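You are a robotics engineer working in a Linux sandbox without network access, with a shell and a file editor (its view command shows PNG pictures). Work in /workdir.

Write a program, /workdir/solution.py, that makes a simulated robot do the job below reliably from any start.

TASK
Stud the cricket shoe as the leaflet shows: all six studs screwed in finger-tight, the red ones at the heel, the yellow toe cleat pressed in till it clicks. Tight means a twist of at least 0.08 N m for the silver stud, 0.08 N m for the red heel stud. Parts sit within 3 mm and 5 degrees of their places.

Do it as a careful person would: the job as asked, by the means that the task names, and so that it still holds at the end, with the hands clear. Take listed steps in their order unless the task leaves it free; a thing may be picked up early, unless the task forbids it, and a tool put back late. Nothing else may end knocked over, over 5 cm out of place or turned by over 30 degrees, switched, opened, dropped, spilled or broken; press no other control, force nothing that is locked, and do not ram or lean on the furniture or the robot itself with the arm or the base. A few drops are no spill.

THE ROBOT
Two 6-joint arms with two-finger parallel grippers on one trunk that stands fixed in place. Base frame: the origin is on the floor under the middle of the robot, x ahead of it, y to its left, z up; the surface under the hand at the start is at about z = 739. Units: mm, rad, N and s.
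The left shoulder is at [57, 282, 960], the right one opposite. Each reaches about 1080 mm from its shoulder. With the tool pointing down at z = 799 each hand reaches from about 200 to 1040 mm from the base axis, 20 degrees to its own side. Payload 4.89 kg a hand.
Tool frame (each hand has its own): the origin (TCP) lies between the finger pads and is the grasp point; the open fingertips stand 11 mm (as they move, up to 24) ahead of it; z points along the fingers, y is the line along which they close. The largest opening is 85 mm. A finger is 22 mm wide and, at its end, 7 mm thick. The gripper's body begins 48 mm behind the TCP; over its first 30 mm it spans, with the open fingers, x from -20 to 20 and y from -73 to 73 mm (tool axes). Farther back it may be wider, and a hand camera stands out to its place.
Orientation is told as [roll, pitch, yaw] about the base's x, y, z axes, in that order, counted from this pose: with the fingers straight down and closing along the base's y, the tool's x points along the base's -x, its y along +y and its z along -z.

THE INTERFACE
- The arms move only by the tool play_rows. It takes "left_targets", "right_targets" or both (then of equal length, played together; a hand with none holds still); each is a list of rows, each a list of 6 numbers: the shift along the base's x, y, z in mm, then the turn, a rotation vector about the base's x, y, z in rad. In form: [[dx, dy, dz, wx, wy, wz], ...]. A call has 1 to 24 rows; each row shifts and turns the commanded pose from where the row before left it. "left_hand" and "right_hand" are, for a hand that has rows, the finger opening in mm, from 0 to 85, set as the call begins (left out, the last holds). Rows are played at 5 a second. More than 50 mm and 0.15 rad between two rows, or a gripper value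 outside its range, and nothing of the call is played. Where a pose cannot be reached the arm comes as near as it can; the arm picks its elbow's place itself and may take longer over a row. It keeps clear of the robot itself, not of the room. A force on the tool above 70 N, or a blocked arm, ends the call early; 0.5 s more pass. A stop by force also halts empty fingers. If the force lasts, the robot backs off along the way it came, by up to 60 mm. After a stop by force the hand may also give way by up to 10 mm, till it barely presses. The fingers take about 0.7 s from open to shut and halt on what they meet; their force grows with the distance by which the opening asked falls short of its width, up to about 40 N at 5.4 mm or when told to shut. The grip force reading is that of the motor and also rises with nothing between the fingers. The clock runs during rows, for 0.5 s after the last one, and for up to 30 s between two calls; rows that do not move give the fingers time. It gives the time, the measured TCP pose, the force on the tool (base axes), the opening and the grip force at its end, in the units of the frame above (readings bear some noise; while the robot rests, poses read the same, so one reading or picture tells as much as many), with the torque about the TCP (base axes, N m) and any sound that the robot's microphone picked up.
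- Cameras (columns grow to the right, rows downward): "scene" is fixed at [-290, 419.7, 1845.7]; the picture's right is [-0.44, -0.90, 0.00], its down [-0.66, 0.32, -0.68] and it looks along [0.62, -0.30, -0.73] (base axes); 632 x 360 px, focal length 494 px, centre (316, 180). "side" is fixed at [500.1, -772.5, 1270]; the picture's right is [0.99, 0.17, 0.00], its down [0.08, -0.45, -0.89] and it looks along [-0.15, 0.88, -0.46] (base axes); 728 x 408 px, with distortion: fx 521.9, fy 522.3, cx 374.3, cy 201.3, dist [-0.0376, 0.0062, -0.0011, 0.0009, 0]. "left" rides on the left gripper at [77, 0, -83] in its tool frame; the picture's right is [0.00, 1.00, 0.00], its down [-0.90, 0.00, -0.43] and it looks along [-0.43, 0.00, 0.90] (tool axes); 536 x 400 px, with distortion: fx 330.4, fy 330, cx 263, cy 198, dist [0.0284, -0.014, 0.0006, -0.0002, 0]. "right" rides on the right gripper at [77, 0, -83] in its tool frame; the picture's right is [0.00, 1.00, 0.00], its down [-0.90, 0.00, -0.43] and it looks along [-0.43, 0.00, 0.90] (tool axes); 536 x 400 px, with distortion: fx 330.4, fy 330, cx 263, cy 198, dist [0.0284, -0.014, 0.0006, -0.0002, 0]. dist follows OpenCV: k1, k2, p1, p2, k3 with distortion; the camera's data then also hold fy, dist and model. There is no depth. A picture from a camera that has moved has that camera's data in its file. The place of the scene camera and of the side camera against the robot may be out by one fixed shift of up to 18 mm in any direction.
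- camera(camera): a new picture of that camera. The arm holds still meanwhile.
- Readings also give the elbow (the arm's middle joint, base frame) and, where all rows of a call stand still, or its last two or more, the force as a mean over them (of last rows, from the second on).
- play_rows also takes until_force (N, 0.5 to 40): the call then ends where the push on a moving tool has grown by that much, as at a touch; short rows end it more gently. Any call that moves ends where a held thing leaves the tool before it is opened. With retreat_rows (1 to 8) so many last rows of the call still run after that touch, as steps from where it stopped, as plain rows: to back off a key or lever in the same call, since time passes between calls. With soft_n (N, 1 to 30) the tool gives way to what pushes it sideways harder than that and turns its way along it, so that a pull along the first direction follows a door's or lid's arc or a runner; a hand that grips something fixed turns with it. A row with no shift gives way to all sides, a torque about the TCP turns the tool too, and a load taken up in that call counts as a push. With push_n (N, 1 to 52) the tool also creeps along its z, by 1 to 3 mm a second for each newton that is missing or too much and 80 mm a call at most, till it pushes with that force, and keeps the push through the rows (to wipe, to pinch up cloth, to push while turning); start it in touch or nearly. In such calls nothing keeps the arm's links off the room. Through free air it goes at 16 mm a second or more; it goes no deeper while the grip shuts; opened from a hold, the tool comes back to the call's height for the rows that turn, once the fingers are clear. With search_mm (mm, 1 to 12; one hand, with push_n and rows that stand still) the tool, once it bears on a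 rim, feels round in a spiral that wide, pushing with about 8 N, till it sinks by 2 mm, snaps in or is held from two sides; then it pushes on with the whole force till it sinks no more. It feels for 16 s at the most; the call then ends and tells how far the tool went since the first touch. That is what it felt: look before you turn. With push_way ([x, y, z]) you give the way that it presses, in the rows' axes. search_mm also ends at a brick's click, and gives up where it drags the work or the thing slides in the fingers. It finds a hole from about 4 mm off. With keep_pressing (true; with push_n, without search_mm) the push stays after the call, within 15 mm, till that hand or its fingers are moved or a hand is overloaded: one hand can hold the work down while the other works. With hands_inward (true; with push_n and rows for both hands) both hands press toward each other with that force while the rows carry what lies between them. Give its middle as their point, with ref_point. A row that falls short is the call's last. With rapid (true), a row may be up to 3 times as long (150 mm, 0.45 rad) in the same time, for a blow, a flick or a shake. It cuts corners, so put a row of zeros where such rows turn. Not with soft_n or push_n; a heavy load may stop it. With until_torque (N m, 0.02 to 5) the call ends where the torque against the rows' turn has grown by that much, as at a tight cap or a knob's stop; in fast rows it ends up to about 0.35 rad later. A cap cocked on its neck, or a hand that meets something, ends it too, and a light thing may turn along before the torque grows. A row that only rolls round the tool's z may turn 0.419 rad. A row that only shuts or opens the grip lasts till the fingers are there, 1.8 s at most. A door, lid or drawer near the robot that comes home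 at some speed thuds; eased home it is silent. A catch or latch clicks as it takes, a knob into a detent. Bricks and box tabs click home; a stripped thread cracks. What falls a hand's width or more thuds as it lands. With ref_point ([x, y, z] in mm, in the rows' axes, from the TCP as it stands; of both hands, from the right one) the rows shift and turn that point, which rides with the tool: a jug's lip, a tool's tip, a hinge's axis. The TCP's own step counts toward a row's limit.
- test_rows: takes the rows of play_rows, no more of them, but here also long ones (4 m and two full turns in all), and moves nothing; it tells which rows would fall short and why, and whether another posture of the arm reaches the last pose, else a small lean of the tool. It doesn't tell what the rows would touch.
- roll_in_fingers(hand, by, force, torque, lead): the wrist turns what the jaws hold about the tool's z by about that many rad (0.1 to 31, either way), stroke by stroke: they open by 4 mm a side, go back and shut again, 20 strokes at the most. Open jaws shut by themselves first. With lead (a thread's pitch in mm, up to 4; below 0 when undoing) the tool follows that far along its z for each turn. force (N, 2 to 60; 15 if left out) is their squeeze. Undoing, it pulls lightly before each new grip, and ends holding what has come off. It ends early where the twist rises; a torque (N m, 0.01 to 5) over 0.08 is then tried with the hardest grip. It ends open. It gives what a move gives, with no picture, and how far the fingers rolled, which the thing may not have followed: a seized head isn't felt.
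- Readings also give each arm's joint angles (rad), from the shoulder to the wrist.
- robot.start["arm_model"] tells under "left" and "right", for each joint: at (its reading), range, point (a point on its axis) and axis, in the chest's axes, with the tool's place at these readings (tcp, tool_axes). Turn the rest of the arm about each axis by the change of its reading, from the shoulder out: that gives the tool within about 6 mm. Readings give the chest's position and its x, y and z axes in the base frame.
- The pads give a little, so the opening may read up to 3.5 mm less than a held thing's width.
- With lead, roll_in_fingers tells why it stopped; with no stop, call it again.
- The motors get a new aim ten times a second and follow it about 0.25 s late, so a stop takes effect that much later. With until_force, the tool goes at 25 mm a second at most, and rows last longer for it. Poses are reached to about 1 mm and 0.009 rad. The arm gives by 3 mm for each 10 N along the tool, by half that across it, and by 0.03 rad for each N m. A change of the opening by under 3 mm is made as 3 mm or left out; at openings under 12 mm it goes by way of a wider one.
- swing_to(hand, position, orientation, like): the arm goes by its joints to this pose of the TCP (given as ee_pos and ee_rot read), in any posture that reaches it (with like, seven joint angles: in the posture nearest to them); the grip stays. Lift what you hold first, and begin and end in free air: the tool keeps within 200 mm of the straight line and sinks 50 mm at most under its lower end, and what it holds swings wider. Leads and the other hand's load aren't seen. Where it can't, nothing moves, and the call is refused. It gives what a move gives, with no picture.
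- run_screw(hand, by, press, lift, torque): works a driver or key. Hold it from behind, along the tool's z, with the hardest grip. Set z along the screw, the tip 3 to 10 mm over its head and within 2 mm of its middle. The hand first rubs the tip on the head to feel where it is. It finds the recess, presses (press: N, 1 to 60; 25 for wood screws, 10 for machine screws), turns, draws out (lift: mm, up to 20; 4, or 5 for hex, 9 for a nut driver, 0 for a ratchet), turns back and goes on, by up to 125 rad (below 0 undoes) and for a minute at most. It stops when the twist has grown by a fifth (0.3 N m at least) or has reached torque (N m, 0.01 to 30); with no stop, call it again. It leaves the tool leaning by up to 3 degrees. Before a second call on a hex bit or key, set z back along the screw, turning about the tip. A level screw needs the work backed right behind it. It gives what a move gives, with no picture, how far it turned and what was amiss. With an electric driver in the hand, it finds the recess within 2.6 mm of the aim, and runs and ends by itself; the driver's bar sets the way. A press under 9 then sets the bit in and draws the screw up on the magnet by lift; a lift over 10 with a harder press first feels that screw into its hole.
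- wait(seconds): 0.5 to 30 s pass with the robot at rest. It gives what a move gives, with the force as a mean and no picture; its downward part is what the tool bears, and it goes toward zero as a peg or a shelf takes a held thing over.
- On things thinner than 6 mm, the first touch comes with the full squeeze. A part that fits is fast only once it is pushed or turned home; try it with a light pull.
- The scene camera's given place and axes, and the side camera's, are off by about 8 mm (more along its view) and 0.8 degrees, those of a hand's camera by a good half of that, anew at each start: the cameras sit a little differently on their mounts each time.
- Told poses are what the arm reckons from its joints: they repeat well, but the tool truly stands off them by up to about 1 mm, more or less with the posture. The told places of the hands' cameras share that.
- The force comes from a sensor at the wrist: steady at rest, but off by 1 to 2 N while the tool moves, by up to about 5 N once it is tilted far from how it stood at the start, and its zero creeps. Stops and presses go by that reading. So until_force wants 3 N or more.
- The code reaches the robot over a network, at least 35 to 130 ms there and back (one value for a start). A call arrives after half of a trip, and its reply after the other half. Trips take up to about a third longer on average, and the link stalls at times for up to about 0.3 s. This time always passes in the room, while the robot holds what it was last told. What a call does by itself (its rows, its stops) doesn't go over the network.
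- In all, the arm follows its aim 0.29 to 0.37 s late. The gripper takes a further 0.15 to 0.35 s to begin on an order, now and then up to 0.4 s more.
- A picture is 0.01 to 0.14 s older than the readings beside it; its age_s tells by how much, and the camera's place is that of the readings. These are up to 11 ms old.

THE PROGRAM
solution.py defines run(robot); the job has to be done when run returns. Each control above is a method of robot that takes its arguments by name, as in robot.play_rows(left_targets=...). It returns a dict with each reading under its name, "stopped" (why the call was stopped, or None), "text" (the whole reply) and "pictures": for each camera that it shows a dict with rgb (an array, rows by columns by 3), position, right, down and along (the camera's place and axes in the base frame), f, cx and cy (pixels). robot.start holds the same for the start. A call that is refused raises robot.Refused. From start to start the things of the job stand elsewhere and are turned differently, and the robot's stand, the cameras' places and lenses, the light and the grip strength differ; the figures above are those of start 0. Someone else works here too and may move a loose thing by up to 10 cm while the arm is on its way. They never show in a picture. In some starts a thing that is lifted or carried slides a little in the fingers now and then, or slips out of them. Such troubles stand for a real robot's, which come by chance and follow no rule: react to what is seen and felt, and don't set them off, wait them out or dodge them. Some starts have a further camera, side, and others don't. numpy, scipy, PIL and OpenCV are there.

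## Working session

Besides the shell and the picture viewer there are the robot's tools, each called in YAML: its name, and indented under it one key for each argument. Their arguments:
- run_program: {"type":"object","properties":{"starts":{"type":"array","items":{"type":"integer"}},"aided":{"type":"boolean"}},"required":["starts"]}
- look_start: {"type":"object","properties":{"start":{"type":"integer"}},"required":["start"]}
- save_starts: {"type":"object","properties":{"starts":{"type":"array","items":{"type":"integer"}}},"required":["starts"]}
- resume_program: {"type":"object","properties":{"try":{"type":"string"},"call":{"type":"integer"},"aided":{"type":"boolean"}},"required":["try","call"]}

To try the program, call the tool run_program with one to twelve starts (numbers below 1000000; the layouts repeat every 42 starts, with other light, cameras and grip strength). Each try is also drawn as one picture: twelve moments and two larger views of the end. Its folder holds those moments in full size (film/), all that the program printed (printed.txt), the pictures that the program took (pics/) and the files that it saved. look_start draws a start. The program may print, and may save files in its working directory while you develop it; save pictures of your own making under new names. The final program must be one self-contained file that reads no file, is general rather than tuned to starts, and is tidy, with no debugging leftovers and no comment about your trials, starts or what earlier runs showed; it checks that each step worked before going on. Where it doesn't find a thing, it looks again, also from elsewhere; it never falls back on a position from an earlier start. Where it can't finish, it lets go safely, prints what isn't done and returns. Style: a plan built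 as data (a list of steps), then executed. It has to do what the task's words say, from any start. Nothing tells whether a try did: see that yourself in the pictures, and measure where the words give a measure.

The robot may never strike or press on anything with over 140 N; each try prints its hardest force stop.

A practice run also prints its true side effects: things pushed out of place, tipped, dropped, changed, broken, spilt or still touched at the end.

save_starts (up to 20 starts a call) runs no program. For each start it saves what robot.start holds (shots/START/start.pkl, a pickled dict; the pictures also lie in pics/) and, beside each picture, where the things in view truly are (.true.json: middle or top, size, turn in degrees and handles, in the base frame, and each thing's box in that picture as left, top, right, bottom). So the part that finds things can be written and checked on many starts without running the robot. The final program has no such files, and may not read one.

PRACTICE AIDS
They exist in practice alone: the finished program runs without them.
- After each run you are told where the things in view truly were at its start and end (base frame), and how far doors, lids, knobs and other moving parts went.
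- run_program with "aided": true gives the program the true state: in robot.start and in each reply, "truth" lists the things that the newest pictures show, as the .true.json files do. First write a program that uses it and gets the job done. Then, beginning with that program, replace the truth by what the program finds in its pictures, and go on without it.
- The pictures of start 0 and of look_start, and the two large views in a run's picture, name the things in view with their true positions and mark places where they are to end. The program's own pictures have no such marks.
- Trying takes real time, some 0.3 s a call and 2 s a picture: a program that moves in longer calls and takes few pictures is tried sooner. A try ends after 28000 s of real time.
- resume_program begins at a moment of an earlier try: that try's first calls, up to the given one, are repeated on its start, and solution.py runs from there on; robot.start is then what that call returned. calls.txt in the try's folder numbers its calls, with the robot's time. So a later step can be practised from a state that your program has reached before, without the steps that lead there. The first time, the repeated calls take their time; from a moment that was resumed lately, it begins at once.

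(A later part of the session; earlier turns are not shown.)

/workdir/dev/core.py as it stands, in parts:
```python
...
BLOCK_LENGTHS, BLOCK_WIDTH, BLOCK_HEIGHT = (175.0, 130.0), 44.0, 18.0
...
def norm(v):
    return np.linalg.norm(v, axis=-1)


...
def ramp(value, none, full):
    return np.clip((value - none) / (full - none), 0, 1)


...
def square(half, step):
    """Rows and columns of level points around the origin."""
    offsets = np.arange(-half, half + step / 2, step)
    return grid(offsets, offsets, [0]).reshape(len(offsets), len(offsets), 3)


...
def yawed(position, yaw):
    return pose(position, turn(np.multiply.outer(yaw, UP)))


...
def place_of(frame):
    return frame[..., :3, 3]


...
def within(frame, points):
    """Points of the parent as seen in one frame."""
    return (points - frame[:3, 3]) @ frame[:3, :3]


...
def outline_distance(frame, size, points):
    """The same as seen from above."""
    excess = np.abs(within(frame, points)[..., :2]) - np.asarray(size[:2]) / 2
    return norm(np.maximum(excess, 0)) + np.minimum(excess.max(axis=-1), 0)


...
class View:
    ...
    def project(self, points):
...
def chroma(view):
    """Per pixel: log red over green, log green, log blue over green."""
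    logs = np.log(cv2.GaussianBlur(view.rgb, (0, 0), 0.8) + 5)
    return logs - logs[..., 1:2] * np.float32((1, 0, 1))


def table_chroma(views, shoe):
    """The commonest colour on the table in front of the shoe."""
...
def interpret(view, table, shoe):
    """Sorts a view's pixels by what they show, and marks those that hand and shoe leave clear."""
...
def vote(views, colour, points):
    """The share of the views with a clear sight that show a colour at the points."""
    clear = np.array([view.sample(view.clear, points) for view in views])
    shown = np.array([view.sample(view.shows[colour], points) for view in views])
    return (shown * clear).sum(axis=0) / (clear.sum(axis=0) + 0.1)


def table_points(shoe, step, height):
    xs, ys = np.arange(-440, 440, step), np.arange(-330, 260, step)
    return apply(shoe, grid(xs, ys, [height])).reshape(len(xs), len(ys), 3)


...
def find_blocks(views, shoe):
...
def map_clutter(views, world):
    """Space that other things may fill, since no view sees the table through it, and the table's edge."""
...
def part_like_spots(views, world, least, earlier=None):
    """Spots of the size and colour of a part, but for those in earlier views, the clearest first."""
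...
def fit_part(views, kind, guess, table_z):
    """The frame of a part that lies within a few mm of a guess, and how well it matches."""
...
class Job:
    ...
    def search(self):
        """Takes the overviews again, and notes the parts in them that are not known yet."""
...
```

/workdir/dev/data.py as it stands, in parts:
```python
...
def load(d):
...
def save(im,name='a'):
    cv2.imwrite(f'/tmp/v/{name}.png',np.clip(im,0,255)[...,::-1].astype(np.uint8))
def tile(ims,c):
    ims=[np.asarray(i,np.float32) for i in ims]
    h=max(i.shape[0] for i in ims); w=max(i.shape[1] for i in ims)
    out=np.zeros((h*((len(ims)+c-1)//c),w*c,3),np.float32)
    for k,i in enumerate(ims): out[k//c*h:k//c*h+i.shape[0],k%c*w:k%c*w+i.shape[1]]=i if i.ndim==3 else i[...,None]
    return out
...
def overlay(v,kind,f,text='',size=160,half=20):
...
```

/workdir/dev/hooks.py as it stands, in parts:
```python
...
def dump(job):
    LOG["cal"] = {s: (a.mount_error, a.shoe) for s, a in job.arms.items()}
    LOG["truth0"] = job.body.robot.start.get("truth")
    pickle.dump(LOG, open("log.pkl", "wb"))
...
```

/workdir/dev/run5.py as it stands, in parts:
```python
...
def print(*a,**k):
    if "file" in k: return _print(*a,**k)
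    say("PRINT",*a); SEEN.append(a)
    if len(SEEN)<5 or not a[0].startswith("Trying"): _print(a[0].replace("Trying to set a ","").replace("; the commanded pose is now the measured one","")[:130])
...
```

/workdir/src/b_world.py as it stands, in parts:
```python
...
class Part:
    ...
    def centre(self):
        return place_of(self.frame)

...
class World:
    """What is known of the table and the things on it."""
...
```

```bash
cd /workdir && sed -n '460,500p' runs/036_start4217/trace.txt | grep -v "close_views\|camera\|look_from" | cut -c1-175; echo ...; sed -n '500,596p' runs/036_start4217/trace.txt | grep "turn<finish" | cut -c1-150 | awk 'NR%2==1'
```

```text
===== near ball 724.8
   > fit_part silver [873.23 151.26 745.8 ] tilt 180 match 0.46 off guess [-2.11 -1.37 -1.74]
PICK left lean 32 put lean 49 to tilt 99 cost -4.7 open 27 [-196.48  -10.01    8.26]
425 751.4 r travel<park<use 22 [390.2, -499.5, 1199.6] [0.001, -0.003, 0.0] F [0.1, 0.0, 0.1] Tz 0.0 w 24.8 0.1
426 752.3 l grip<take<_t 1 [390.3, 499.8, 1199.8] [0.0, -0.002, 0.006] F [0.7, -0.8, 0.6] Tz -0.01 w 26.7 0.1
427 756.7 l travel<take<_t 18 [844.5, 162.9, 801.7] [-0.005, -0.559, -0.398] F [-0.3, -0.4, 1.1] Tz 0.01 w 26.7 0.1
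   > track silver shift(tool) [ 0.29 -0.24  0.14] match 0.30 at [ 3.36  0.72 63.83]
429 759.2 l glide<come_down<take 4 [862.1, 156.1, 771.1] [-0.005, -0.559, -0.398] F [0.0, -0.9, 1.4] Tz 0.06 w 26.7 0.1
430 762.3 l glide<come_down<take 12 [862.1, 156.0, 763.5] [-0.005, -0.559, -0.398] F [-0.2, -0.3, 1.8] Tz 0.01 w 26.7 0.0
431 763.6 l grip<take<_t 1 [862.1, 156.1, 763.5] [-0.005, -0.559, -0.407] F [0.0, -0.6, 1.5] Tz 0.02 w 17.6 32.2
432 765.5 l withdraw<take<_t 6 [844.8, 163.3, 801.1] [-0.005, -0.559, -0.407] F [0.1, -0.6, 1.1] Tz 0.01 w 17.6 32.5
433 771.2 l travel<put_down<pick_for_fitting 24 [734.9, 65.7, 799.3] [-0.456, 0.047, 0.408] F [1.0, -0.5, 2.1] Tz -0.06 w 17.6 32.9
434 775.5 l travel<put_down<pick_for_fitting 18 [733.6, 51.3, 792.6] [0.0, 0.857, 1.307] F [1.4, -0.2, 3.5] Tz -0.15 w 17.6 32.5
   > track silver shift(tool) [1.23 0.51 0.91] match 0.32 at [-0.58 -0.   21.56]
   TRUE silver [729.0, 36.0, 777.0] yaw -16.0 tilt 99 [767.0, 788.0]
436 778.0 l glide<come_down<put_down 4 [727.4, 27.7, 769.7] [0.0, 0.857, 1.307] F [1.6, -0.1, 3.4] Tz -0.17 w 17.6 32.4
437 781.8 l glide<come_down<put_down 18 [727.5, 27.7, 760.9] [-0.002, 0.857, 1.307] F [1.5, -0.1, 4.3] Tz -0.19 w 17.6 32.5 stopped in row 16 (left hand): the force on the too
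438 783.1 l grip<release<put_down 1 [727.5, 27.7, 760.9] [-0.002, 0.857, 1.307] F [1.6, -0.2, 3.8] Tz -0.18 w 26.7 0.1
439 785.0 l withdraw<release<put_down 6 [734.8, 52.6, 791.6] [-0.002, 0.857, 1.307] F [1.7, -0.6, 3.2] Tz -0.22 w 26.7 0.0
   > fit_part silver [719.06  13.48 744.72] tilt 34 match 0.29 off guess [ 0.48  1.73 -2.82]
   TRUE silver [719.0, 14.0, 744.0] yaw -18.0 tilt 99 [731.0, 758.0]
PICK right lean 37 put lean 0 to tilt 0 cost -6.0 open 28 [ -47.76 -153.65    7.18]
446 801.2 l travel<park<use 18 [390.4, 499.8, 1199.8] [0.0, -0.003, -0.002] F [1.1, -0.7, 0.6] Tz -0.03 w 26.7 0.0
447 802.7 r grip<take<_t 1 [390.0, -499.7, 1199.9] [0.001, -0.003, 0.0] F [0.6, 0.0, -0.2] Tz -0.01 w 28.0 0.0
448 807.0 r travel<take<_t 18 [689.3, -0.7, 799.1] [0.004, -0.646, 0.447] F [0.6, 0.0, 2.0] Tz -0.01 w 28.0 0.1
   > track silver shift(tool) [0.07 0.24 0.03] match 0.21 at [ 6.41 -0.33 63.27]
...
478 880.0 r turn<finish<fasten 8 [838.0, -49.8, 940.7] [-0.002, 0.005, -2.309] F [2.7, 1.8, 5.4] Tz 0.01 w 19.2 32.0
486 901.0 r turn<finish<fasten 14 [837.6, -50.3, 937.3] [-0.003, 0.0, -2.322] F [0.3, 0.0, 2.4] Tz 0.0 w 19.2 33.1
494 920.3 r turn<finish<fasten 14 [837.8, -51.3, 936.1] [0.0, 0.0, -2.318] F [1.3, -1.2, 2.7] Tz 0.01 w 19.6 32.9
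502 939.8 r turn<finish<fasten 14 [837.3, -50.6, 933.7] [0.002, 0.0, -2.314] F [0.6, -0.3, -0.2] Tz 0.0 w 18.3 32.9
507 957.0 r turn<finish<fasten 24 [839.7, -48.0, 933.7] [0.0, -0.002, 1.003] F [0.4, 0.0, -0.4] Tz 0.01 w 19.2 33.1
509 968.0 r turn<finish<fasten 24 [839.4, -50.9, 933.5] [0.001, -0.005, -0.915] F [0.3, -0.4, 2.2] Tz 0.01 w 19.2 33.4
511 976.4 r turn<finish<fasten 11 [837.5, -50.4, 933.6] [-0.004, -0.002, -2.311] F [0.1, 0.2, 0.3] Tz 0.0 w 19.2 32.9
516 993.6 r turn<finish<fasten 24 [839.4, -48.0, 933.5] [-0.003, -0.001, 1.009] F [2.0, 0.2, 2.0] Tz 0.01 w 16.8 32.4
518 1004.6 r turn<finish<fasten 24 [839.7, -50.3, 933.6] [-0.002, -0.005, -0.916] F [-0.5, -0.2, 1.5] Tz 0.01 w 16.8 32.5
520 1013.1 r turn<finish<fasten 11 [837.9, -50.7, 933.5] [-0.003, -0.002, -2.309] F [0.6, -0.1, -0.3] Tz 0.0 w 16.8 32.6
525 1030.3 r turn<finish<fasten 24 [839.2, -47.8, 933.6] [-0.002, -0.003, 1.005] F [0.0, 0.0, -0.2] Tz 0.0 w 18.8 33.1
527 1041.3 r turn<finish<fasten 24 [839.7, -50.7, 933.7] [0.0, -0.002, -0.909] F [0.3, -0.3, 0.1] Tz 0.0 w 18.8 32.9
529 1049.8 r turn<finish<fasten 11 [837.6, -50.8, 933.8] [-0.002, 0.0, -2.31] F [0.4, 0.0, -0.3] Tz 0.0 w 18.8 32.6
534 1067.1 r turn<finish<fasten 24 [838.9, -48.0, 934.5] [0.0, -0.007, 1.005] F [0.4, 0.0, 4.2] Tz 0.0 w 19.2 32.4
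536 1078.1 r turn<finish<fasten 24 [839.6, -51.3, 934.5] [0.002, -0.009, -0.916] F [1.3, -0.6, 3.8] Tz -0.01 w 19.2 32.1
538 1086.8 r turn<finish<fasten 11 [837.2, -51.3, 934.5] [-0.002, -0.003, -2.313] F [-1.5, -2.4, 4.7] Tz 0.01 w 19.2 32.6
```

```bash
cd /workdir && sed -n '500,545p' runs/036_start4217/trace.txt | grep -v "close_views\|look_from" | cut -c1-165; grep -n "camera" runs/036_start4217/trace.txt | tail -8;  cat dev/t_pose.py dev/mk_close.py
```

```text
   > track silver shift(tool) [0.07 0.24 0.03] match 0.21 at [ 6.41 -0.33 63.27]
450 809.5 r glide<come_down<take 4 [708.3, 8.4, 771.1] [0.003, -0.648, 0.447] F [0.5, 0.1, 1.8] Tz -0.01 w 28.0 0.0
451 812.5 r glide<come_down<take 11 [708.5, 8.5, 763.1] [0.003, -0.648, 0.447] F [0.5, 0.0, 1.9] Tz 0.01 w 28.0 0.0
452 813.8 r grip<take<_t 1 [708.5, 8.4, 763.3] [0.003, -0.648, 0.447] F [0.8, -0.1, 2.5] Tz 0.0 w 19.2 32.9
453 815.7 r withdraw<take<_t 6 [689.7, -0.5, 798.9] [0.005, -0.648, 0.447] F [0.6, 0.1, 1.4] Tz -0.02 w 19.2 33.0
454 821.8 r travel<offer<_o 24 [823.5, -47.2, 965.4] [0.0, -0.004, 2.923] F [0.6, 0.0, -0.3] Tz 0.01 w 19.2 32.7
455 camera right view 66
   > track silver shift(tool) [-0.84  0.1  -0.63] match 0.20 at [ 1.86 -0.   21.74]
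   TRUE silver [823.0, -49.0, 942.0] yaw 131.0 tilt 76 [931.0, 953.0]
456 823.7 r glide<come_down<offer 3 [837.4, -49.3, 949.1] [0.0, -0.005, 2.923] F [0.3, -0.3, -0.2] Tz 0.0 w 19.2 33.0
457 827.3 r glide<come_down<offer 20 [837.0, -49.3, 941.0] [0.0, -0.005, 2.923] F [0.2, -0.3, 0.8] Tz 0.01 w 19.2 33.1 stopped in row 15 (right hand): the force on t
458 828.4 r glide<offer<_o 2 [837.0, -49.3, 941.0] [0.0, -0.004, 2.923] F [0.4, -0.6, 2.5] Tz 0.01 w 19.2 32.8
OFFER socket shift [-0.37  0.72  0.24] tip [-0.16 -0.19 -0.63] pulled [ 0.  -0.2  0.7]
   TRUE silver [837.0, -51.0, 918.0] yaw 131.0 tilt 76 [907.0, 929.0]
459 832.8 r turn<begin<set_in 18 [839.2, -48.2, 940.8] [0.0, -0.007, 0.824] F [-1.0, 0.8, 3.2] Tz -0.01 w 19.2 33.0
460 833.9 r holds<begin<set_in 2 [839.3, -48.1, 940.8] [-0.002, -0.007, 0.824] F [-0.2, -0.4, 2.8] Tz 0.0 w 19.2 32.5
461 836.0 r holds<begin<set_in 7 [839.3, -48.3, 943.4] [-0.002, -0.005, 0.827] F [0.4, -0.4, -0.5] Tz -0.01 w 19.2 33.3
462 837.5 r glide<holds<begin 4 [839.3, -48.0, 940.7] [-0.002, -0.005, 0.827] F [0.4, -0.1, 2.2] Tz 0.01 w 19.2 32.6
463 841.8 r turn<begin<set_in 18 [837.0, -49.0, 940.9] [-0.002, -0.007, 2.929] F [0.2, 1.4, 3.1] Tz 0.01 w 19.2 32.8
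464 846.1 r turn<begin<set_in 18 [839.2, -49.1, 940.7] [-0.007, -0.001, 0.827] F [0.3, -2.3, 3.2] Tz 0.0 w 19.2 33.1
465 847.3 r holds<begin<set_in 2 [839.3, -49.0, 940.7] [-0.007, -0.001, 0.827] F [1.0, -2.2, 3.0] Tz 0.01 w 19.2 33.4
466 849.4 r holds<begin<set_in 7 [839.8, -48.2, 943.2] [-0.004, -0.004, 0.825] F [0.5, -0.3, -0.4] Tz 0.01 w 19.2 33.1
467 850.9 r glide<holds<begin 4 [840.0, -48.0, 940.7] [-0.005, -0.004, 0.825] F [0.3, -0.8, 2.5] Tz 0.01 w 19.2 32.8
468 855.2 r turn<begin<set_in 18 [836.9, -48.6, 940.9] [-0.004, 0.002, 2.921] F [-0.3, 0.8, 4.5] Tz -0.01 w 19.2 32.5
469 859.5 r turn<begin<set_in 18 [839.3, -48.0, 940.7] [0.005, 0.002, 0.832] F [-0.7, -1.0, 3.4] Tz 0.0 w 19.2 32.9
470 860.6 r holds<begin<set_in 2 [839.3, -48.0, 940.7] [0.004, 0.0, 0.832] F [0.9, -0.3, 3.7] Tz 0.0 w 19.2 33.2
471 862.8 r holds<begin<set_in 7 [839.1, -48.2, 942.3] [0.003, 0.002, 0.831] F [0.5, -0.1, -0.2] Tz 0.0 w 19.2 33.0
472 864.3 r glide<holds<begin 4 [838.9, -48.1, 940.8] [0.003, 0.0, 0.831] F [0.6, -0.2, 3.4] Tz 0.01 w 19.2 32.8
473 868.6 r turn<begin<set_in 18 [837.1, -48.7, 940.7] [-0.005, -0.002, 2.922] F [-1.5, 0.7, 4.4] Tz 0.0 w 19.2 32.8
474 872.9 r turn<begin<set_in 18 [839.3, -49.0, 940.6] [0.001, -0.004, 0.831] F [-0.1, -1.2, 4.5] Tz 0.02 w 19.2 32.6
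475 874.0 r holds<begin<set_in 2 [839.4, -49.1, 940.6] [0.001, -0.004, 0.831] F [-0.4, -1.1, 5.1] Tz 0.02 w 19.2 33.1
476 876.1 r holds<begin<set_in 7 [839.2, -48.1, 941.6] [0.003, -0.004, 0.831] F [0.5, 0.0, -0.4] Tz 0.0 w 19.2 32.7
477 877.6 r glide<holds<begin 4 [839.5, -47.9, 940.6] [0.001, -0.005, 0.831] F [-0.5, -0.6, 5.0] Tz 0.01 w 19.2 32.9
478 880.0 r turn<finish<fasten 8 [838.0, -49.8, 940.7] [-0.002, 0.005, -2.309] F [2.7, 1.8, 5.4] Tz 0.01 w 19.2 32.0
479 882.3 r grip<reach_back<finish 1 [838.0, -49.8, 940.7] [-0.002, 0.005, -2.311] F [0.6, 0.0, -0.3] Tz 0.01 w 24.8 0.1
480 886.0 r turn<reach_back<finish 14 [837.2, -49.3, 937.2] [0.002, -0.002, 2.925] F [0.6, -0.3, -0.3] Tz 0.0 w 24.8 0.0
481 887.7 r grip<shut<reach_back 1 [837.1, -49.1, 937.7] [0.002, -0.002, 2.924] F [0.6, -0.5, -0.1] Tz 0.01 w 19.6 33.0
482 891.2 r turn<finish<fasten 14 [837.4, -51.0, 937.5] [0.0, 0.002, -2.313] F [0.4, -0.2, -0.2] Tz 0.01 w 19.6 32.9
483 892.5 r grip<reach_back<finish 1 [837.7, -50.8, 937.3] [-0.002, 0.002, -2.314] F [0.6, -0.1, -0.2] Tz 0.0 w 25.2 0.2
484 896.2 r turn<reach_back<finish 14 [837.6, -49.3, 936.9] [0.0, 0.0, 2.923] F [0.3, 0.0, -0.4] Tz 0.0 w 25.2 0.1
485 897.5 r grip<shut<reach_back 1 [837.6, -49.1, 937.2] [0.0, 0.0, 2.922] F [0.5, 0.9, 0.5] Tz -0.01 w 19.2 33.1
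486 901.0 r turn<finish<fasten 14 [837.6, -50.3, 937.3] [-0.003, 0.0, -2.322] F [0.3, 0.0, 2.4] Tz 0.0 w 19.2 33.1
487 902.3 r grip<reach_back<finish 1 [837.8, -50.2, 935.8] [0.003, -0.005, -2.314] F [0.8, -0.3, -0.2] Tz 0.02 w 24.8 0.1
488 905.8 r turn<reach_back<finish 14 [837.2, -49.2, 936.6] [0.001, 0.0, 2.923] F [0.3, -0.1, -0.4] Tz 0.01 w 24.8 0.1
489 907.1 r grip<shut<reach_back 1 [837.3, -49.3, 936.5] [0.0, 0.0, 2.925] F [0.2, 0.0, 0.3] Tz 0.02 w 17.2 32.5
490 910.9 r turn<finish<fasten 14 [838.1, -50.6, 936.3] [-0.005, -0.002, -2.32] F [0.8, 0.0, 1.6] Tz 0.02 w 17.2 33.0
466:424 camera right view 59
472:428 camera left view 60
480:435 camera left view 61
488:441 camera left view 62
490:443 camera left view 63
492:445 camera left view 64
499:449 camera right view 65
506:455 camera right view 66
from data import *
from multiprocessing import Pool
cv2.setNumThreads(1)
S=pickle.load(open('/tmp/close.pkl','rb'))
def one(k):
    d,kind,c,V,t,shoe=S[k]; o=[]; [interpret(v,v.table,shoe) for v in V]
    for vs in (V,V[:2],V[::2]):
        f,sc=fit_part(vs,kind,c,shoe[2,3]); r=fit_part.results
        o.append((f,sc,max([s for s,g in r if g[:3,2]@f[:3,2]<.9]+[0])/max(s for s,g in r)))
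    return o
t0=time.time()
with Pool(2) as p: R=p.map(one,range(len(S)))
E={}
for (d,kind,c,V,t,shoe),r in zip(S,R):
    f0=r[0][0]
    for j,(f,sc,riv) in enumerate(r):
        p=Part(kind,f); e=p.centre-f0[:3,3]; ang=np.degrees(norm(swing(f0[:3,2],p.axis))); dt=np.degrees(p.tilt)-t['tilt']
        gap=apply(f,part_outline(kind))[:,2].min()-shoe[2,3]
        if j: E.setdefault((kind,t['tilt']),[]).append(np.r_[norm(e[:2]),abs(e[2]),ang,abs(dt),sc,riv,gap])
        if ang>7 or norm(e)>1.2 or abs(dt)>7 or riv>.9: print(d,kind,t['tilt'],j,e,round(ang),round(dt),round(sc,2),round(riv,2))
for k,e in sorted(E.items()): e=np.array(e); print(k,len(e),e.mean(0),e.max(0),'min',round(e[:,4].min(),2))
pickle.dump([r[0][:2] for r in R],open('/tmp/fits.pkl','wb'))
from data import *
S=[]
for d in sorted(glob.glob('runs/010_*')):
    L,V,w=surveyed(d,False)
    for kind,c,n in L['close']:
        ts=[min(v.truth[:7],key=lambda t:norm(t['centre']-c)) for v in V[n:n+3]]
        if norm(ts[2]['centre']-c)>15: print('moved',d,n,[t['centre'] for t in ts]); continue
        for v in V[n:n+3]: v.shows=v.clear=None
        S.append((d[14:],kind,c,V[n:n+3],ts[0],L['cal'][V[n].side][1]))
pickle.dump(S,open('/tmp/close.pkl','wb'))
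```

```bash
cd /workdir && cat > dev/t_fits.py <<'E'
import re,glob,numpy as np,pickle,sys
R=[]
for d in sorted(sum([glob.glob(f'/workdir/runs/{n}_start*') for n in sys.argv[1:]],[])):
    try: L=open(d+'/trace.txt').read().split('\n')
    except: continue
    view=None
    for i,l in enumerate(L):
        m=re.search(r'camera \w+ view (\d+)',l)
        if m: view=int(m[1])
        m=re.search(r'fit_part (\w+) \[(.*?)\] tilt (\d+) match (\S+) off guess \[(.*?)\]',l)
        if m:
            c=np.array(m[2].split(),float); t=re.search(r'TRUE .*? \[(.*?)\] yaw (\S+) tilt (\d+)',L[i+1]); tt=None
            if t and np.linalg.norm(np.array(t[1].split(','),float)-c)<8: tt=int(t[3])
            R.append((d[14:],view,m[1],c,int(m[3]),float(m[4]),c-np.array(m[5].split(),float),tt))
pickle.dump(R,open('/tmp/fitlist.pkl','wb'))
ok=[r for r in R if r[7] is not None]
print(len(R),len(ok))
for k in('silver','red','yellow'):
    g=np.array([r[5] for r in ok if r[2]==k and abs(r[4]-r[7])<=10]); print(k,len(g),np.percentile(g,[0,1,5,20,50,90]))
for r in ok:
    if abs(r[4]-r[7])>8 or r[5]<.33: print(r[0],r[1],r[2],r[4],r[7],r[5])
print([(r[0][:3]+r[0][9:],r[2][0],r[4],r[5]) for r in R if r[7] is None and r[5]>.15])
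E
python dev/t_fits.py 021 022 024 028 034 035 036
```

```text
1004 920
silver 390 [0.25 0.3  0.35 0.45 0.55 0.65]
red 372 [0.38 0.42 0.46 0.49 0.52 0.76]
yellow 153 [0.4   0.41  0.42  0.434 0.47  0.608]
022_start2 52 silver 100 99 0.31
022_start7 67 red 104 113 0.46
024_start15 47 silver 101 99 0.31
028_start18 34 silver 103 99 0.31
028_start20 41 silver 101 99 0.25
028_start22 106 yellow 17 90 0.45
028_start22 110 yellow 5 90 0.43
034_start37 63 yellow 8 90 0.41
035_start4208 22 silver 99 99 0.31
035_start4208 39 silver 99 99 0.3
035_start4209 47 silver 100 99 0.32
036_start4207 88 yellow 37 90 0.41
036_start4210 37 silver 93 99 0.26
036_start4210 42 silver 104 99 0.3
036_start4210 52 silver 98 99 0.32
036_start4210 75 silver 98 99 0.3
036_start4217 64 silver 34 99 0.29
[('02212', 'r', 100, 0.5), ('02212', 'r', 94, 0.38), ('02212', 'r', 100, 0.39), ('02212', 'r', 95, 0.39), ('02212', 'r', 99, 0.38), ('02212', 'r', 95, 0.38), ('02212', 'r', 94, 0.38), ('02212', 'r', 100, 0.39), ('02212', 'r', 95, 0.39), ('02212', 'r', 100, 0.4), ('02212', 'r', 94, 0.38), ('02212', 'r', 95, 0.39), ('02212', 'r', 100, 0.4), ('02212', 'r', 100, 0.38), ('02414', 's', 100, 0.41), ('02414', 's', 99, 0.4), ('02414', 's', 99, 0.38), ('02414', 's', 99, 0.41), ('02414', 's', 100, 0.4), ('02414', 's', 99, 0.4), ('02414', 's', 99, 0.42), ('02414', 's', 99, 0.41), ('02414', 's', 100, 0.39), ('02414', 's', 99, 0.41), ('02414', 's', 100, 0.35), ('02414', 's', 99, 0.43), ('02414', 's', 100, 0.38), ('02414', 's', 100, 0.39), ('02416', 's', 58, 0.18), ('02416', 's', 30, 0.26), ('02419', 's', 85, 0.18), ('0246', 'r', 111, 0.19), ('02827', 's', 24, 0.17), ('03430', 'r', 29, 0.16), ('03430', 'r', 100, 0.56), ('03431', 'y', 22, 0.26), ('03433', 'r', 98, 0.53), ('03436', 'r', 94, 0.52), ('03438', 's', 98, 0.5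), ('0354201', 's', 4, 0.34), ('0354205', 's', 99, 0.33), ('0354206', 'r', 150, 0.2), ('0354206', 'r', 98, 0.55), ('0354209', 's', 95, 0.32), ('0364210', 's', 6, 0.26), ('0364213', 's', 29, 0.2), ('0364213', 'r', 88, 0.18), ('0364213', 'r', 100, 0.5), ('0364214', 's', 35, 0.26), ('0364216', 'r', 100, 0.43), ('0364217', 's', 2, 0.51), ('0364217', 's', 2, 0.52), ('0364217', 's', 1, 0.49), ('0364217', 's', 176, 0.42), ('0364217', 's', 180, 0.46), ('0364218', 's', 179, 0.39), ('0364219', 's', 99, 0.35)]
```

```bash
cd /workdir && mkdir -p /tmp/v && cat > dev/mk_set.py <<'E'
# builds /workdir/sets/*.pkl: one file per run folder with the close views of each fit
from data import *
import os
os.makedirs('/workdir/sets',exist_ok=True)
R=pickle.load(open('/tmp/fitlist.pkl','rb'))
for d in sorted({r[0] for r in R}):
    if os.path.exists(f'sets/{d}.pkl') or not os.path.exists(f'runs/{d}/log.pkl'): continue
    L,V=load('runs/'+d); shoe=L['cal']['right'][1]; S=[]
    T={s:table_chroma([v for v in V[1:15] if v.side==s],shoe) for s in('left','right')}
    for v in V: v.table=T[v.side]; v.readings=None
    for _,n,kind,c,tilt,match,guess,tt in [r for r in R if r[0]==d]:
        vs=V[n-2:n+1]; ts=[t for t in (vs[-1].truth or []) if t['size'][0]<20 and norm(np.array(t['centre'])-c)<12]
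        t0=[t for t in (vs[0].truth or []) if t['size'][0]<20 and norm(np.array(t['centre'])-c)<12]
        S.append(dict(d=d,n=n,kind=kind,guess=guess,views=vs,truth=ts[0] if ts else None,first=t0[0] if t0 else None,shoe=shoe,tilt=tilt,match=match))
    pickle.dump(S,open(f'sets/{d}.pkl','wb'))
E
python dev/mk_set.py; du -sh sets; cat > /tmp/s1.py <<'E'
import sys; sys.path.insert(0,'/workdir/dev')
from data import *
ims=[]
for d,n in (('028_start22',106),('028_start22',110),('034_start37',63),('036_start4207',88),('036_start4217',64),('036_start4210',37),('028_start20',41),('036_start4210',42)):
    s=[s for s in pickle.load(open(f'sets/{d}.pkl','rb')) if s['n']==n][0]
    for v in s['views']: interpret(v,v.table,s['shoe'])
    f,m=fit_part(s['views'],s['kind'],s['guess'],s['shoe'][2,3]); print(d,s['truth'],m)
    ims+=[overlay(v,s['kind'],f,'%s %d'%(d[9:],norm(place_of(v.frame)-place_of(f))),200) for v in s['views']]
save(tile(ims,6))
E
python /tmp/s1.py | cut -c1-330
```

```text
1.8G	sets
028_start22 {'name': 'yellow toe cleat', 'centre': [495.0, 15.0, 740.0], 'size': [15.0, 15.0, 18.0], 'yaw': 140.0, 'tilt': 90, 'foot_top_z': [732.0, 747.0]} 0.45239789431079674
028_start22 {'name': 'yellow toe cleat', 'centre': [499.0, 16.0, 740.0], 'size': [15.0, 15.0, 18.0], 'yaw': 60.0, 'tilt': 90, 'foot_top_z': [731.0, 748.0]} 0.43188193592175794
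034_start37 {'name': 'yellow toe cleat', 'centre': [635.0, 78.0, 753.0], 'size': [15.0, 15.0, 18.0], 'yaw': 113.0, 'tilt': 90, 'foot_top_z': [745.0, 760.0]} 0.407124000601646
036_start4207 {'name': 'yellow toe cleat', 'centre': [705.0, -42.0, 757.0], 'size': [15.0, 15.0, 18.0], 'yaw': 163.0, 'tilt': 90, 'foot_top_z': [750.0, 765.0]} 0.4082793138463068
036_start4217 {'name': 'silver stud', 'centre': [719.0, 14.0, 744.0], 'size': [18.0, 18.0, 20.0], 'yaw': -18.0, 'tilt': 99, 'foot_top_z': [731.0, 758.0]} 0.28992549798243716
036_start4210 {'name': 'silver stud', 'centre': [671.0, -99.0, 751.0], 'size': [18.0, 18.0, 20.0], 'yaw': 82.0, 'tilt': 99, 'foot_top_z': [741.0, 761.0]} 0.264987427204394
028_start20 {'name': 'silver stud', 'centre': [784.0, -169.0, 744.0], 'size': [18.0, 18.0, 20.0], 'yaw': -52.0, 'tilt': 99, 'foot_top_z': [734.0, 754.0]} 0.25386268958854713
036_start4210 {'name': 'silver stud', 'centre': [656.0, 181.0, 751.0], 'size': [18.0, 18.0, 20.0], 'yaw': 166.0, 'tilt': 99, 'foot_top_z': [741.0, 761.0]} 0.3003812205174577
```

View /tmp/v/a.png

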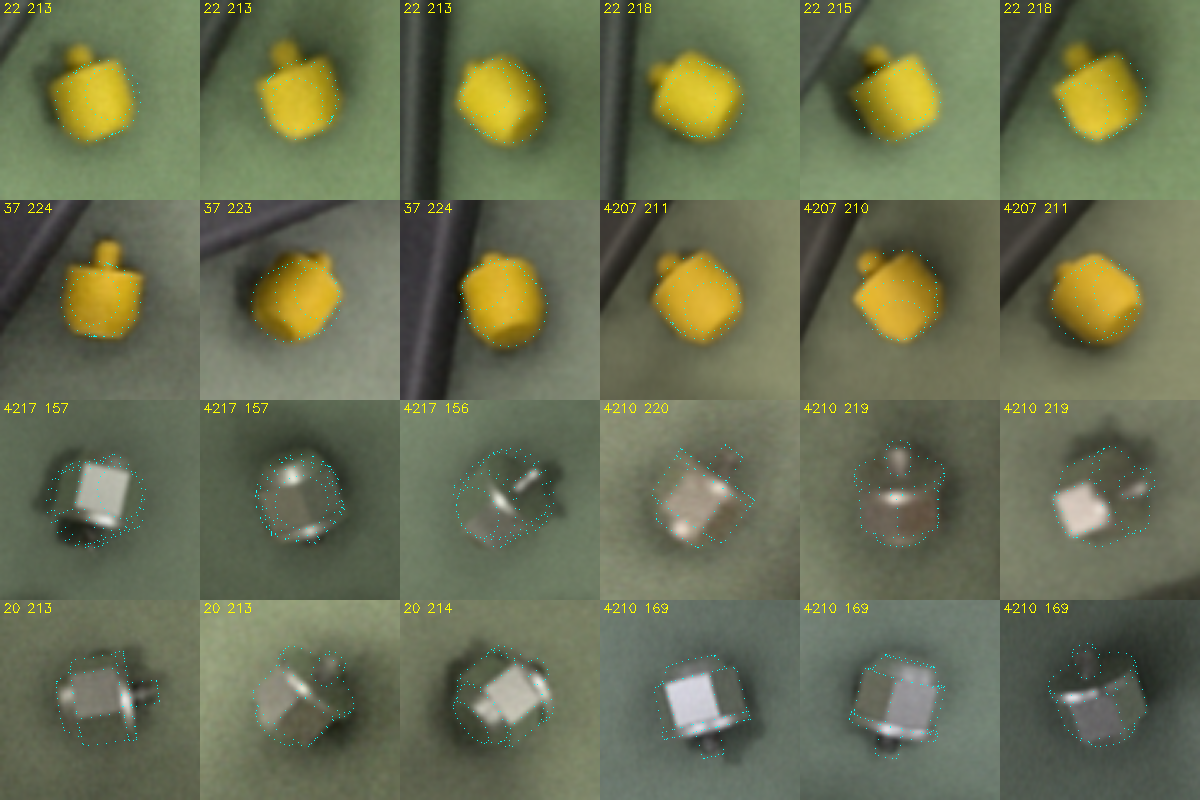

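```bash
cd /workdir && cat > /tmp/s2.py <<'E'
import sys; sys.path.insert(0,'/workdir/dev')
from data import *
L,V=load('runs/036_start4210'); V=V[:15]; w=World(); w.shoe=L['cal']['right'][1]
for side in('left','right'):
    vs=[v for v in V[1:] if v.side==side]; t=table_chroma(vs,w.shoe); print(t)
    for v in vs: interpret(v,t,w.shoe); v.table=t
V=V[1:]
w.blocks=find_blocks(V,w.shoe); w.clutter,w.table_edge=map_clutter(V,w)
print([(place_of(f),s) for f,s in w.blocks])
print([(p.kind,p.centre.round(), round(float(w.clutter(within(w.shoe,p.centre)*(1,1,0))))) for p in part_like_spots(V,w,.17) if abs(p.centre[1])<300])
c=np.array([632,48,767.]); ims=[]
for v in V:
    q=v.project(c)
    if 20<q[0]<516 and 20<q[1]<380:
        f=lambda a:cv2.resize(cv2.getRectSubPix(np.float32(a),(60,60),tuple(map(float,q))),(120,120))
        ims+=[f(v.rgb),f(v.shows['deep red'])*255]; print(cv2.getRectSubPix(np.float32(chroma(v)-v.table),(5,5),tuple(map(float,q))).mean(axis=(0,1)),v.clear[int(q[1]),int(q[0])])
save(tile(ims,8))
E
python /tmp/s2.py
```

```text
[-0.09  4.89 -0.09]
[-0.03  4.93 -0.18]
[(array([ 613.87, -135.8 ,  742.27]), (175.0, 44.0, 18.0)), (array([ 772.09, -392.33,  742.27]), (130.0, 44.0, 18.0))]
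[('yellow', array([568.,  56., 752.]), 47), ('silver', array([552., -89., 752.]), 89), ('red', array([ 672., -162.,  752.]), 142), ('silver', array([ 605., -265.,  752.]), 75), ('silver', array([670., -95., 752.]), 79), ('red', array([632.,  52., 752.]), 0), ('silver', array([712., 109., 752.]), 49)]
[ 1.7  -1.67 -0.61] 1
[ 0.14 -1.11 -0.03] 0
[ 1.85 -2.28 -0.5 ] 1
[ 1.61 -1.68 -0.51] 1
[ 1.65 -1.57 -0.58] 1
[ 1.64 -1.72 -0.77] 1
[ 1.71 -1.76  0.08] 1
[ 1.81 -2.    0.11] 1
[ 1.64 -1.65  0.13] 1
[ 1.14 -1.36 -0.05] 1
[ 1.67 -1.77  0.08] 1
```

View /tmp/v/a.png

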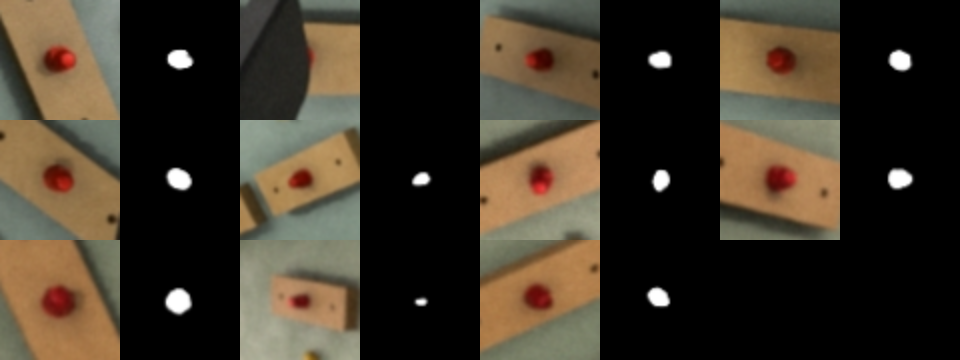

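```bash
cd /workdir && cat > dev/t_blocks.py <<'E'
from data import *
import os
from multiprocessing import Pool
cv2.setNumThreads(1)
def one(d):
    L,V=load(d); V=V[1:15]; shoe=L['cal']['right'][1]
    for side in('left','right'):
        vs=[v for v in V if v.side==side]; t=table_chroma(vs,shoe)
        for v in vs: interpret(v,t,shoe)
    T={}
    for v in V:
        for t in v.truth or []:
            if 'stud block' in t['name'] or 'brush' in t['name'] and t['size'][0]<200: T[t['name']]=np.array(t['centre'])
    step=2.0; points = table_points(shoe, step, BLOCK_HEIGHT); out=[]
    w0=ramp(vote(V, "wood", points), 0.5, 0.9)
    for wood in (np.float32(w0),np.float32(ndimage.grey_closing(w0,size=(15,15)))):
        M={}
        for length, yaw in product(BLOCK_LENGTHS, np.arange(0, np.pi, np.pi / 45)):
            size = (length, BLOCK_WIDTH, BLOCK_HEIGHT)
            distance = outline_distance(yawed((0, 0, 0), yaw), size, square(100, step))
            inside, around = distance < -1, (distance > 2) & (distance < 9)
            template = inside / inside.sum() - 0.5 * around / around.sum()
            M[length]=np.maximum(M.get(length,0),cv2.filter2D(wood, -1, template, borderType=cv2.BORDER_CONSTANT))
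        near=lambda n,r: norm((points-T[n])[...,:2])<r if n in T else np.zeros(points.shape[:2],bool)
        rest=~near('long stud block',70)&~near('short stud block',60)
        out+=[(M[175]*near('long stud block',8)).max(),(M[130]*near('short stud block',8)).max(),(M[130]*near('long stud block',40)).max(),(M[130]*rest).max()]
    return d[5:],np.array(out),[within(shoe,T[n])[:2].round() for n in('long stud block','short stud block') if n in T],within(shoe,points[np.unravel_index((M[130]*rest).argmax(),rest.shape)])[:2].round()
D=[d for n in sys.argv[1:] for d in sorted(glob.glob(f'runs/{n}_*')) if os.path.exists(d+'/log.pkl')]
with Pool(2,maxtasksperchild=4) as p: R=p.map(one,D,1)
A=np.array([r[1] for r in R]); print(len(A)); print(np.percentile(A,[0,5,50,95,100],axis=0))
for r in R:
    if r[1][[0,1,4,5]].min()<.85 or r[1][[3,7]].max()>.8 or r[1][2]>r[1][0]-.02: print(*r)
P=np.array([r[2] for r in R if len(r[2])==2]); print(P.min(0),P.max(0))
E
python dev/t_blocks.py 021 022 024 028 034 035 036
```

```text
64
[[0.95 0.93 0.88 0.74 0.97 0.98 0.91 0.76]
 [0.97 0.94 0.91 0.76 0.98 0.99 0.93 0.77]
 [0.99 1.   0.94 0.78 0.99 1.   0.94 0.78]
 [1.   1.   0.94 0.8  1.   1.   0.94 0.82]
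 [1.   1.   0.94 0.85 1.   1.   0.94 0.86]]
022_start2 [1.   1.   0.94 0.85 1.   0.99 0.94 0.85] [array([  91., -144.]), array([-139., -146.])] [-376. -282.]
028_start24 [0.98 0.99 0.94 0.8  0.98 0.99 0.94 0.82] [array([  92., -144.]), array([-139., -146.])] [330.  50.]
034_start35 [1.   1.   0.94 0.76 1.   1.   0.94 0.86] [array([  91., -143.]), array([-139., -146.])] [-378. -286.]
034_start38 [1.   1.   0.94 0.81 1.   1.   0.94 0.8 ] [array([  65., -186.]), array([-137., -147.])] [326.  50.]
036_start4211 [0.99 1.   0.93 0.78 0.99 1.   0.94 0.85] [array([ 143., -151.]), array([-138., -147.])] [ 86. 238.]
[[  47. -186.]
 [-196. -207.]] [[ 144.  -11.]
 [ -67. -109.]]
```

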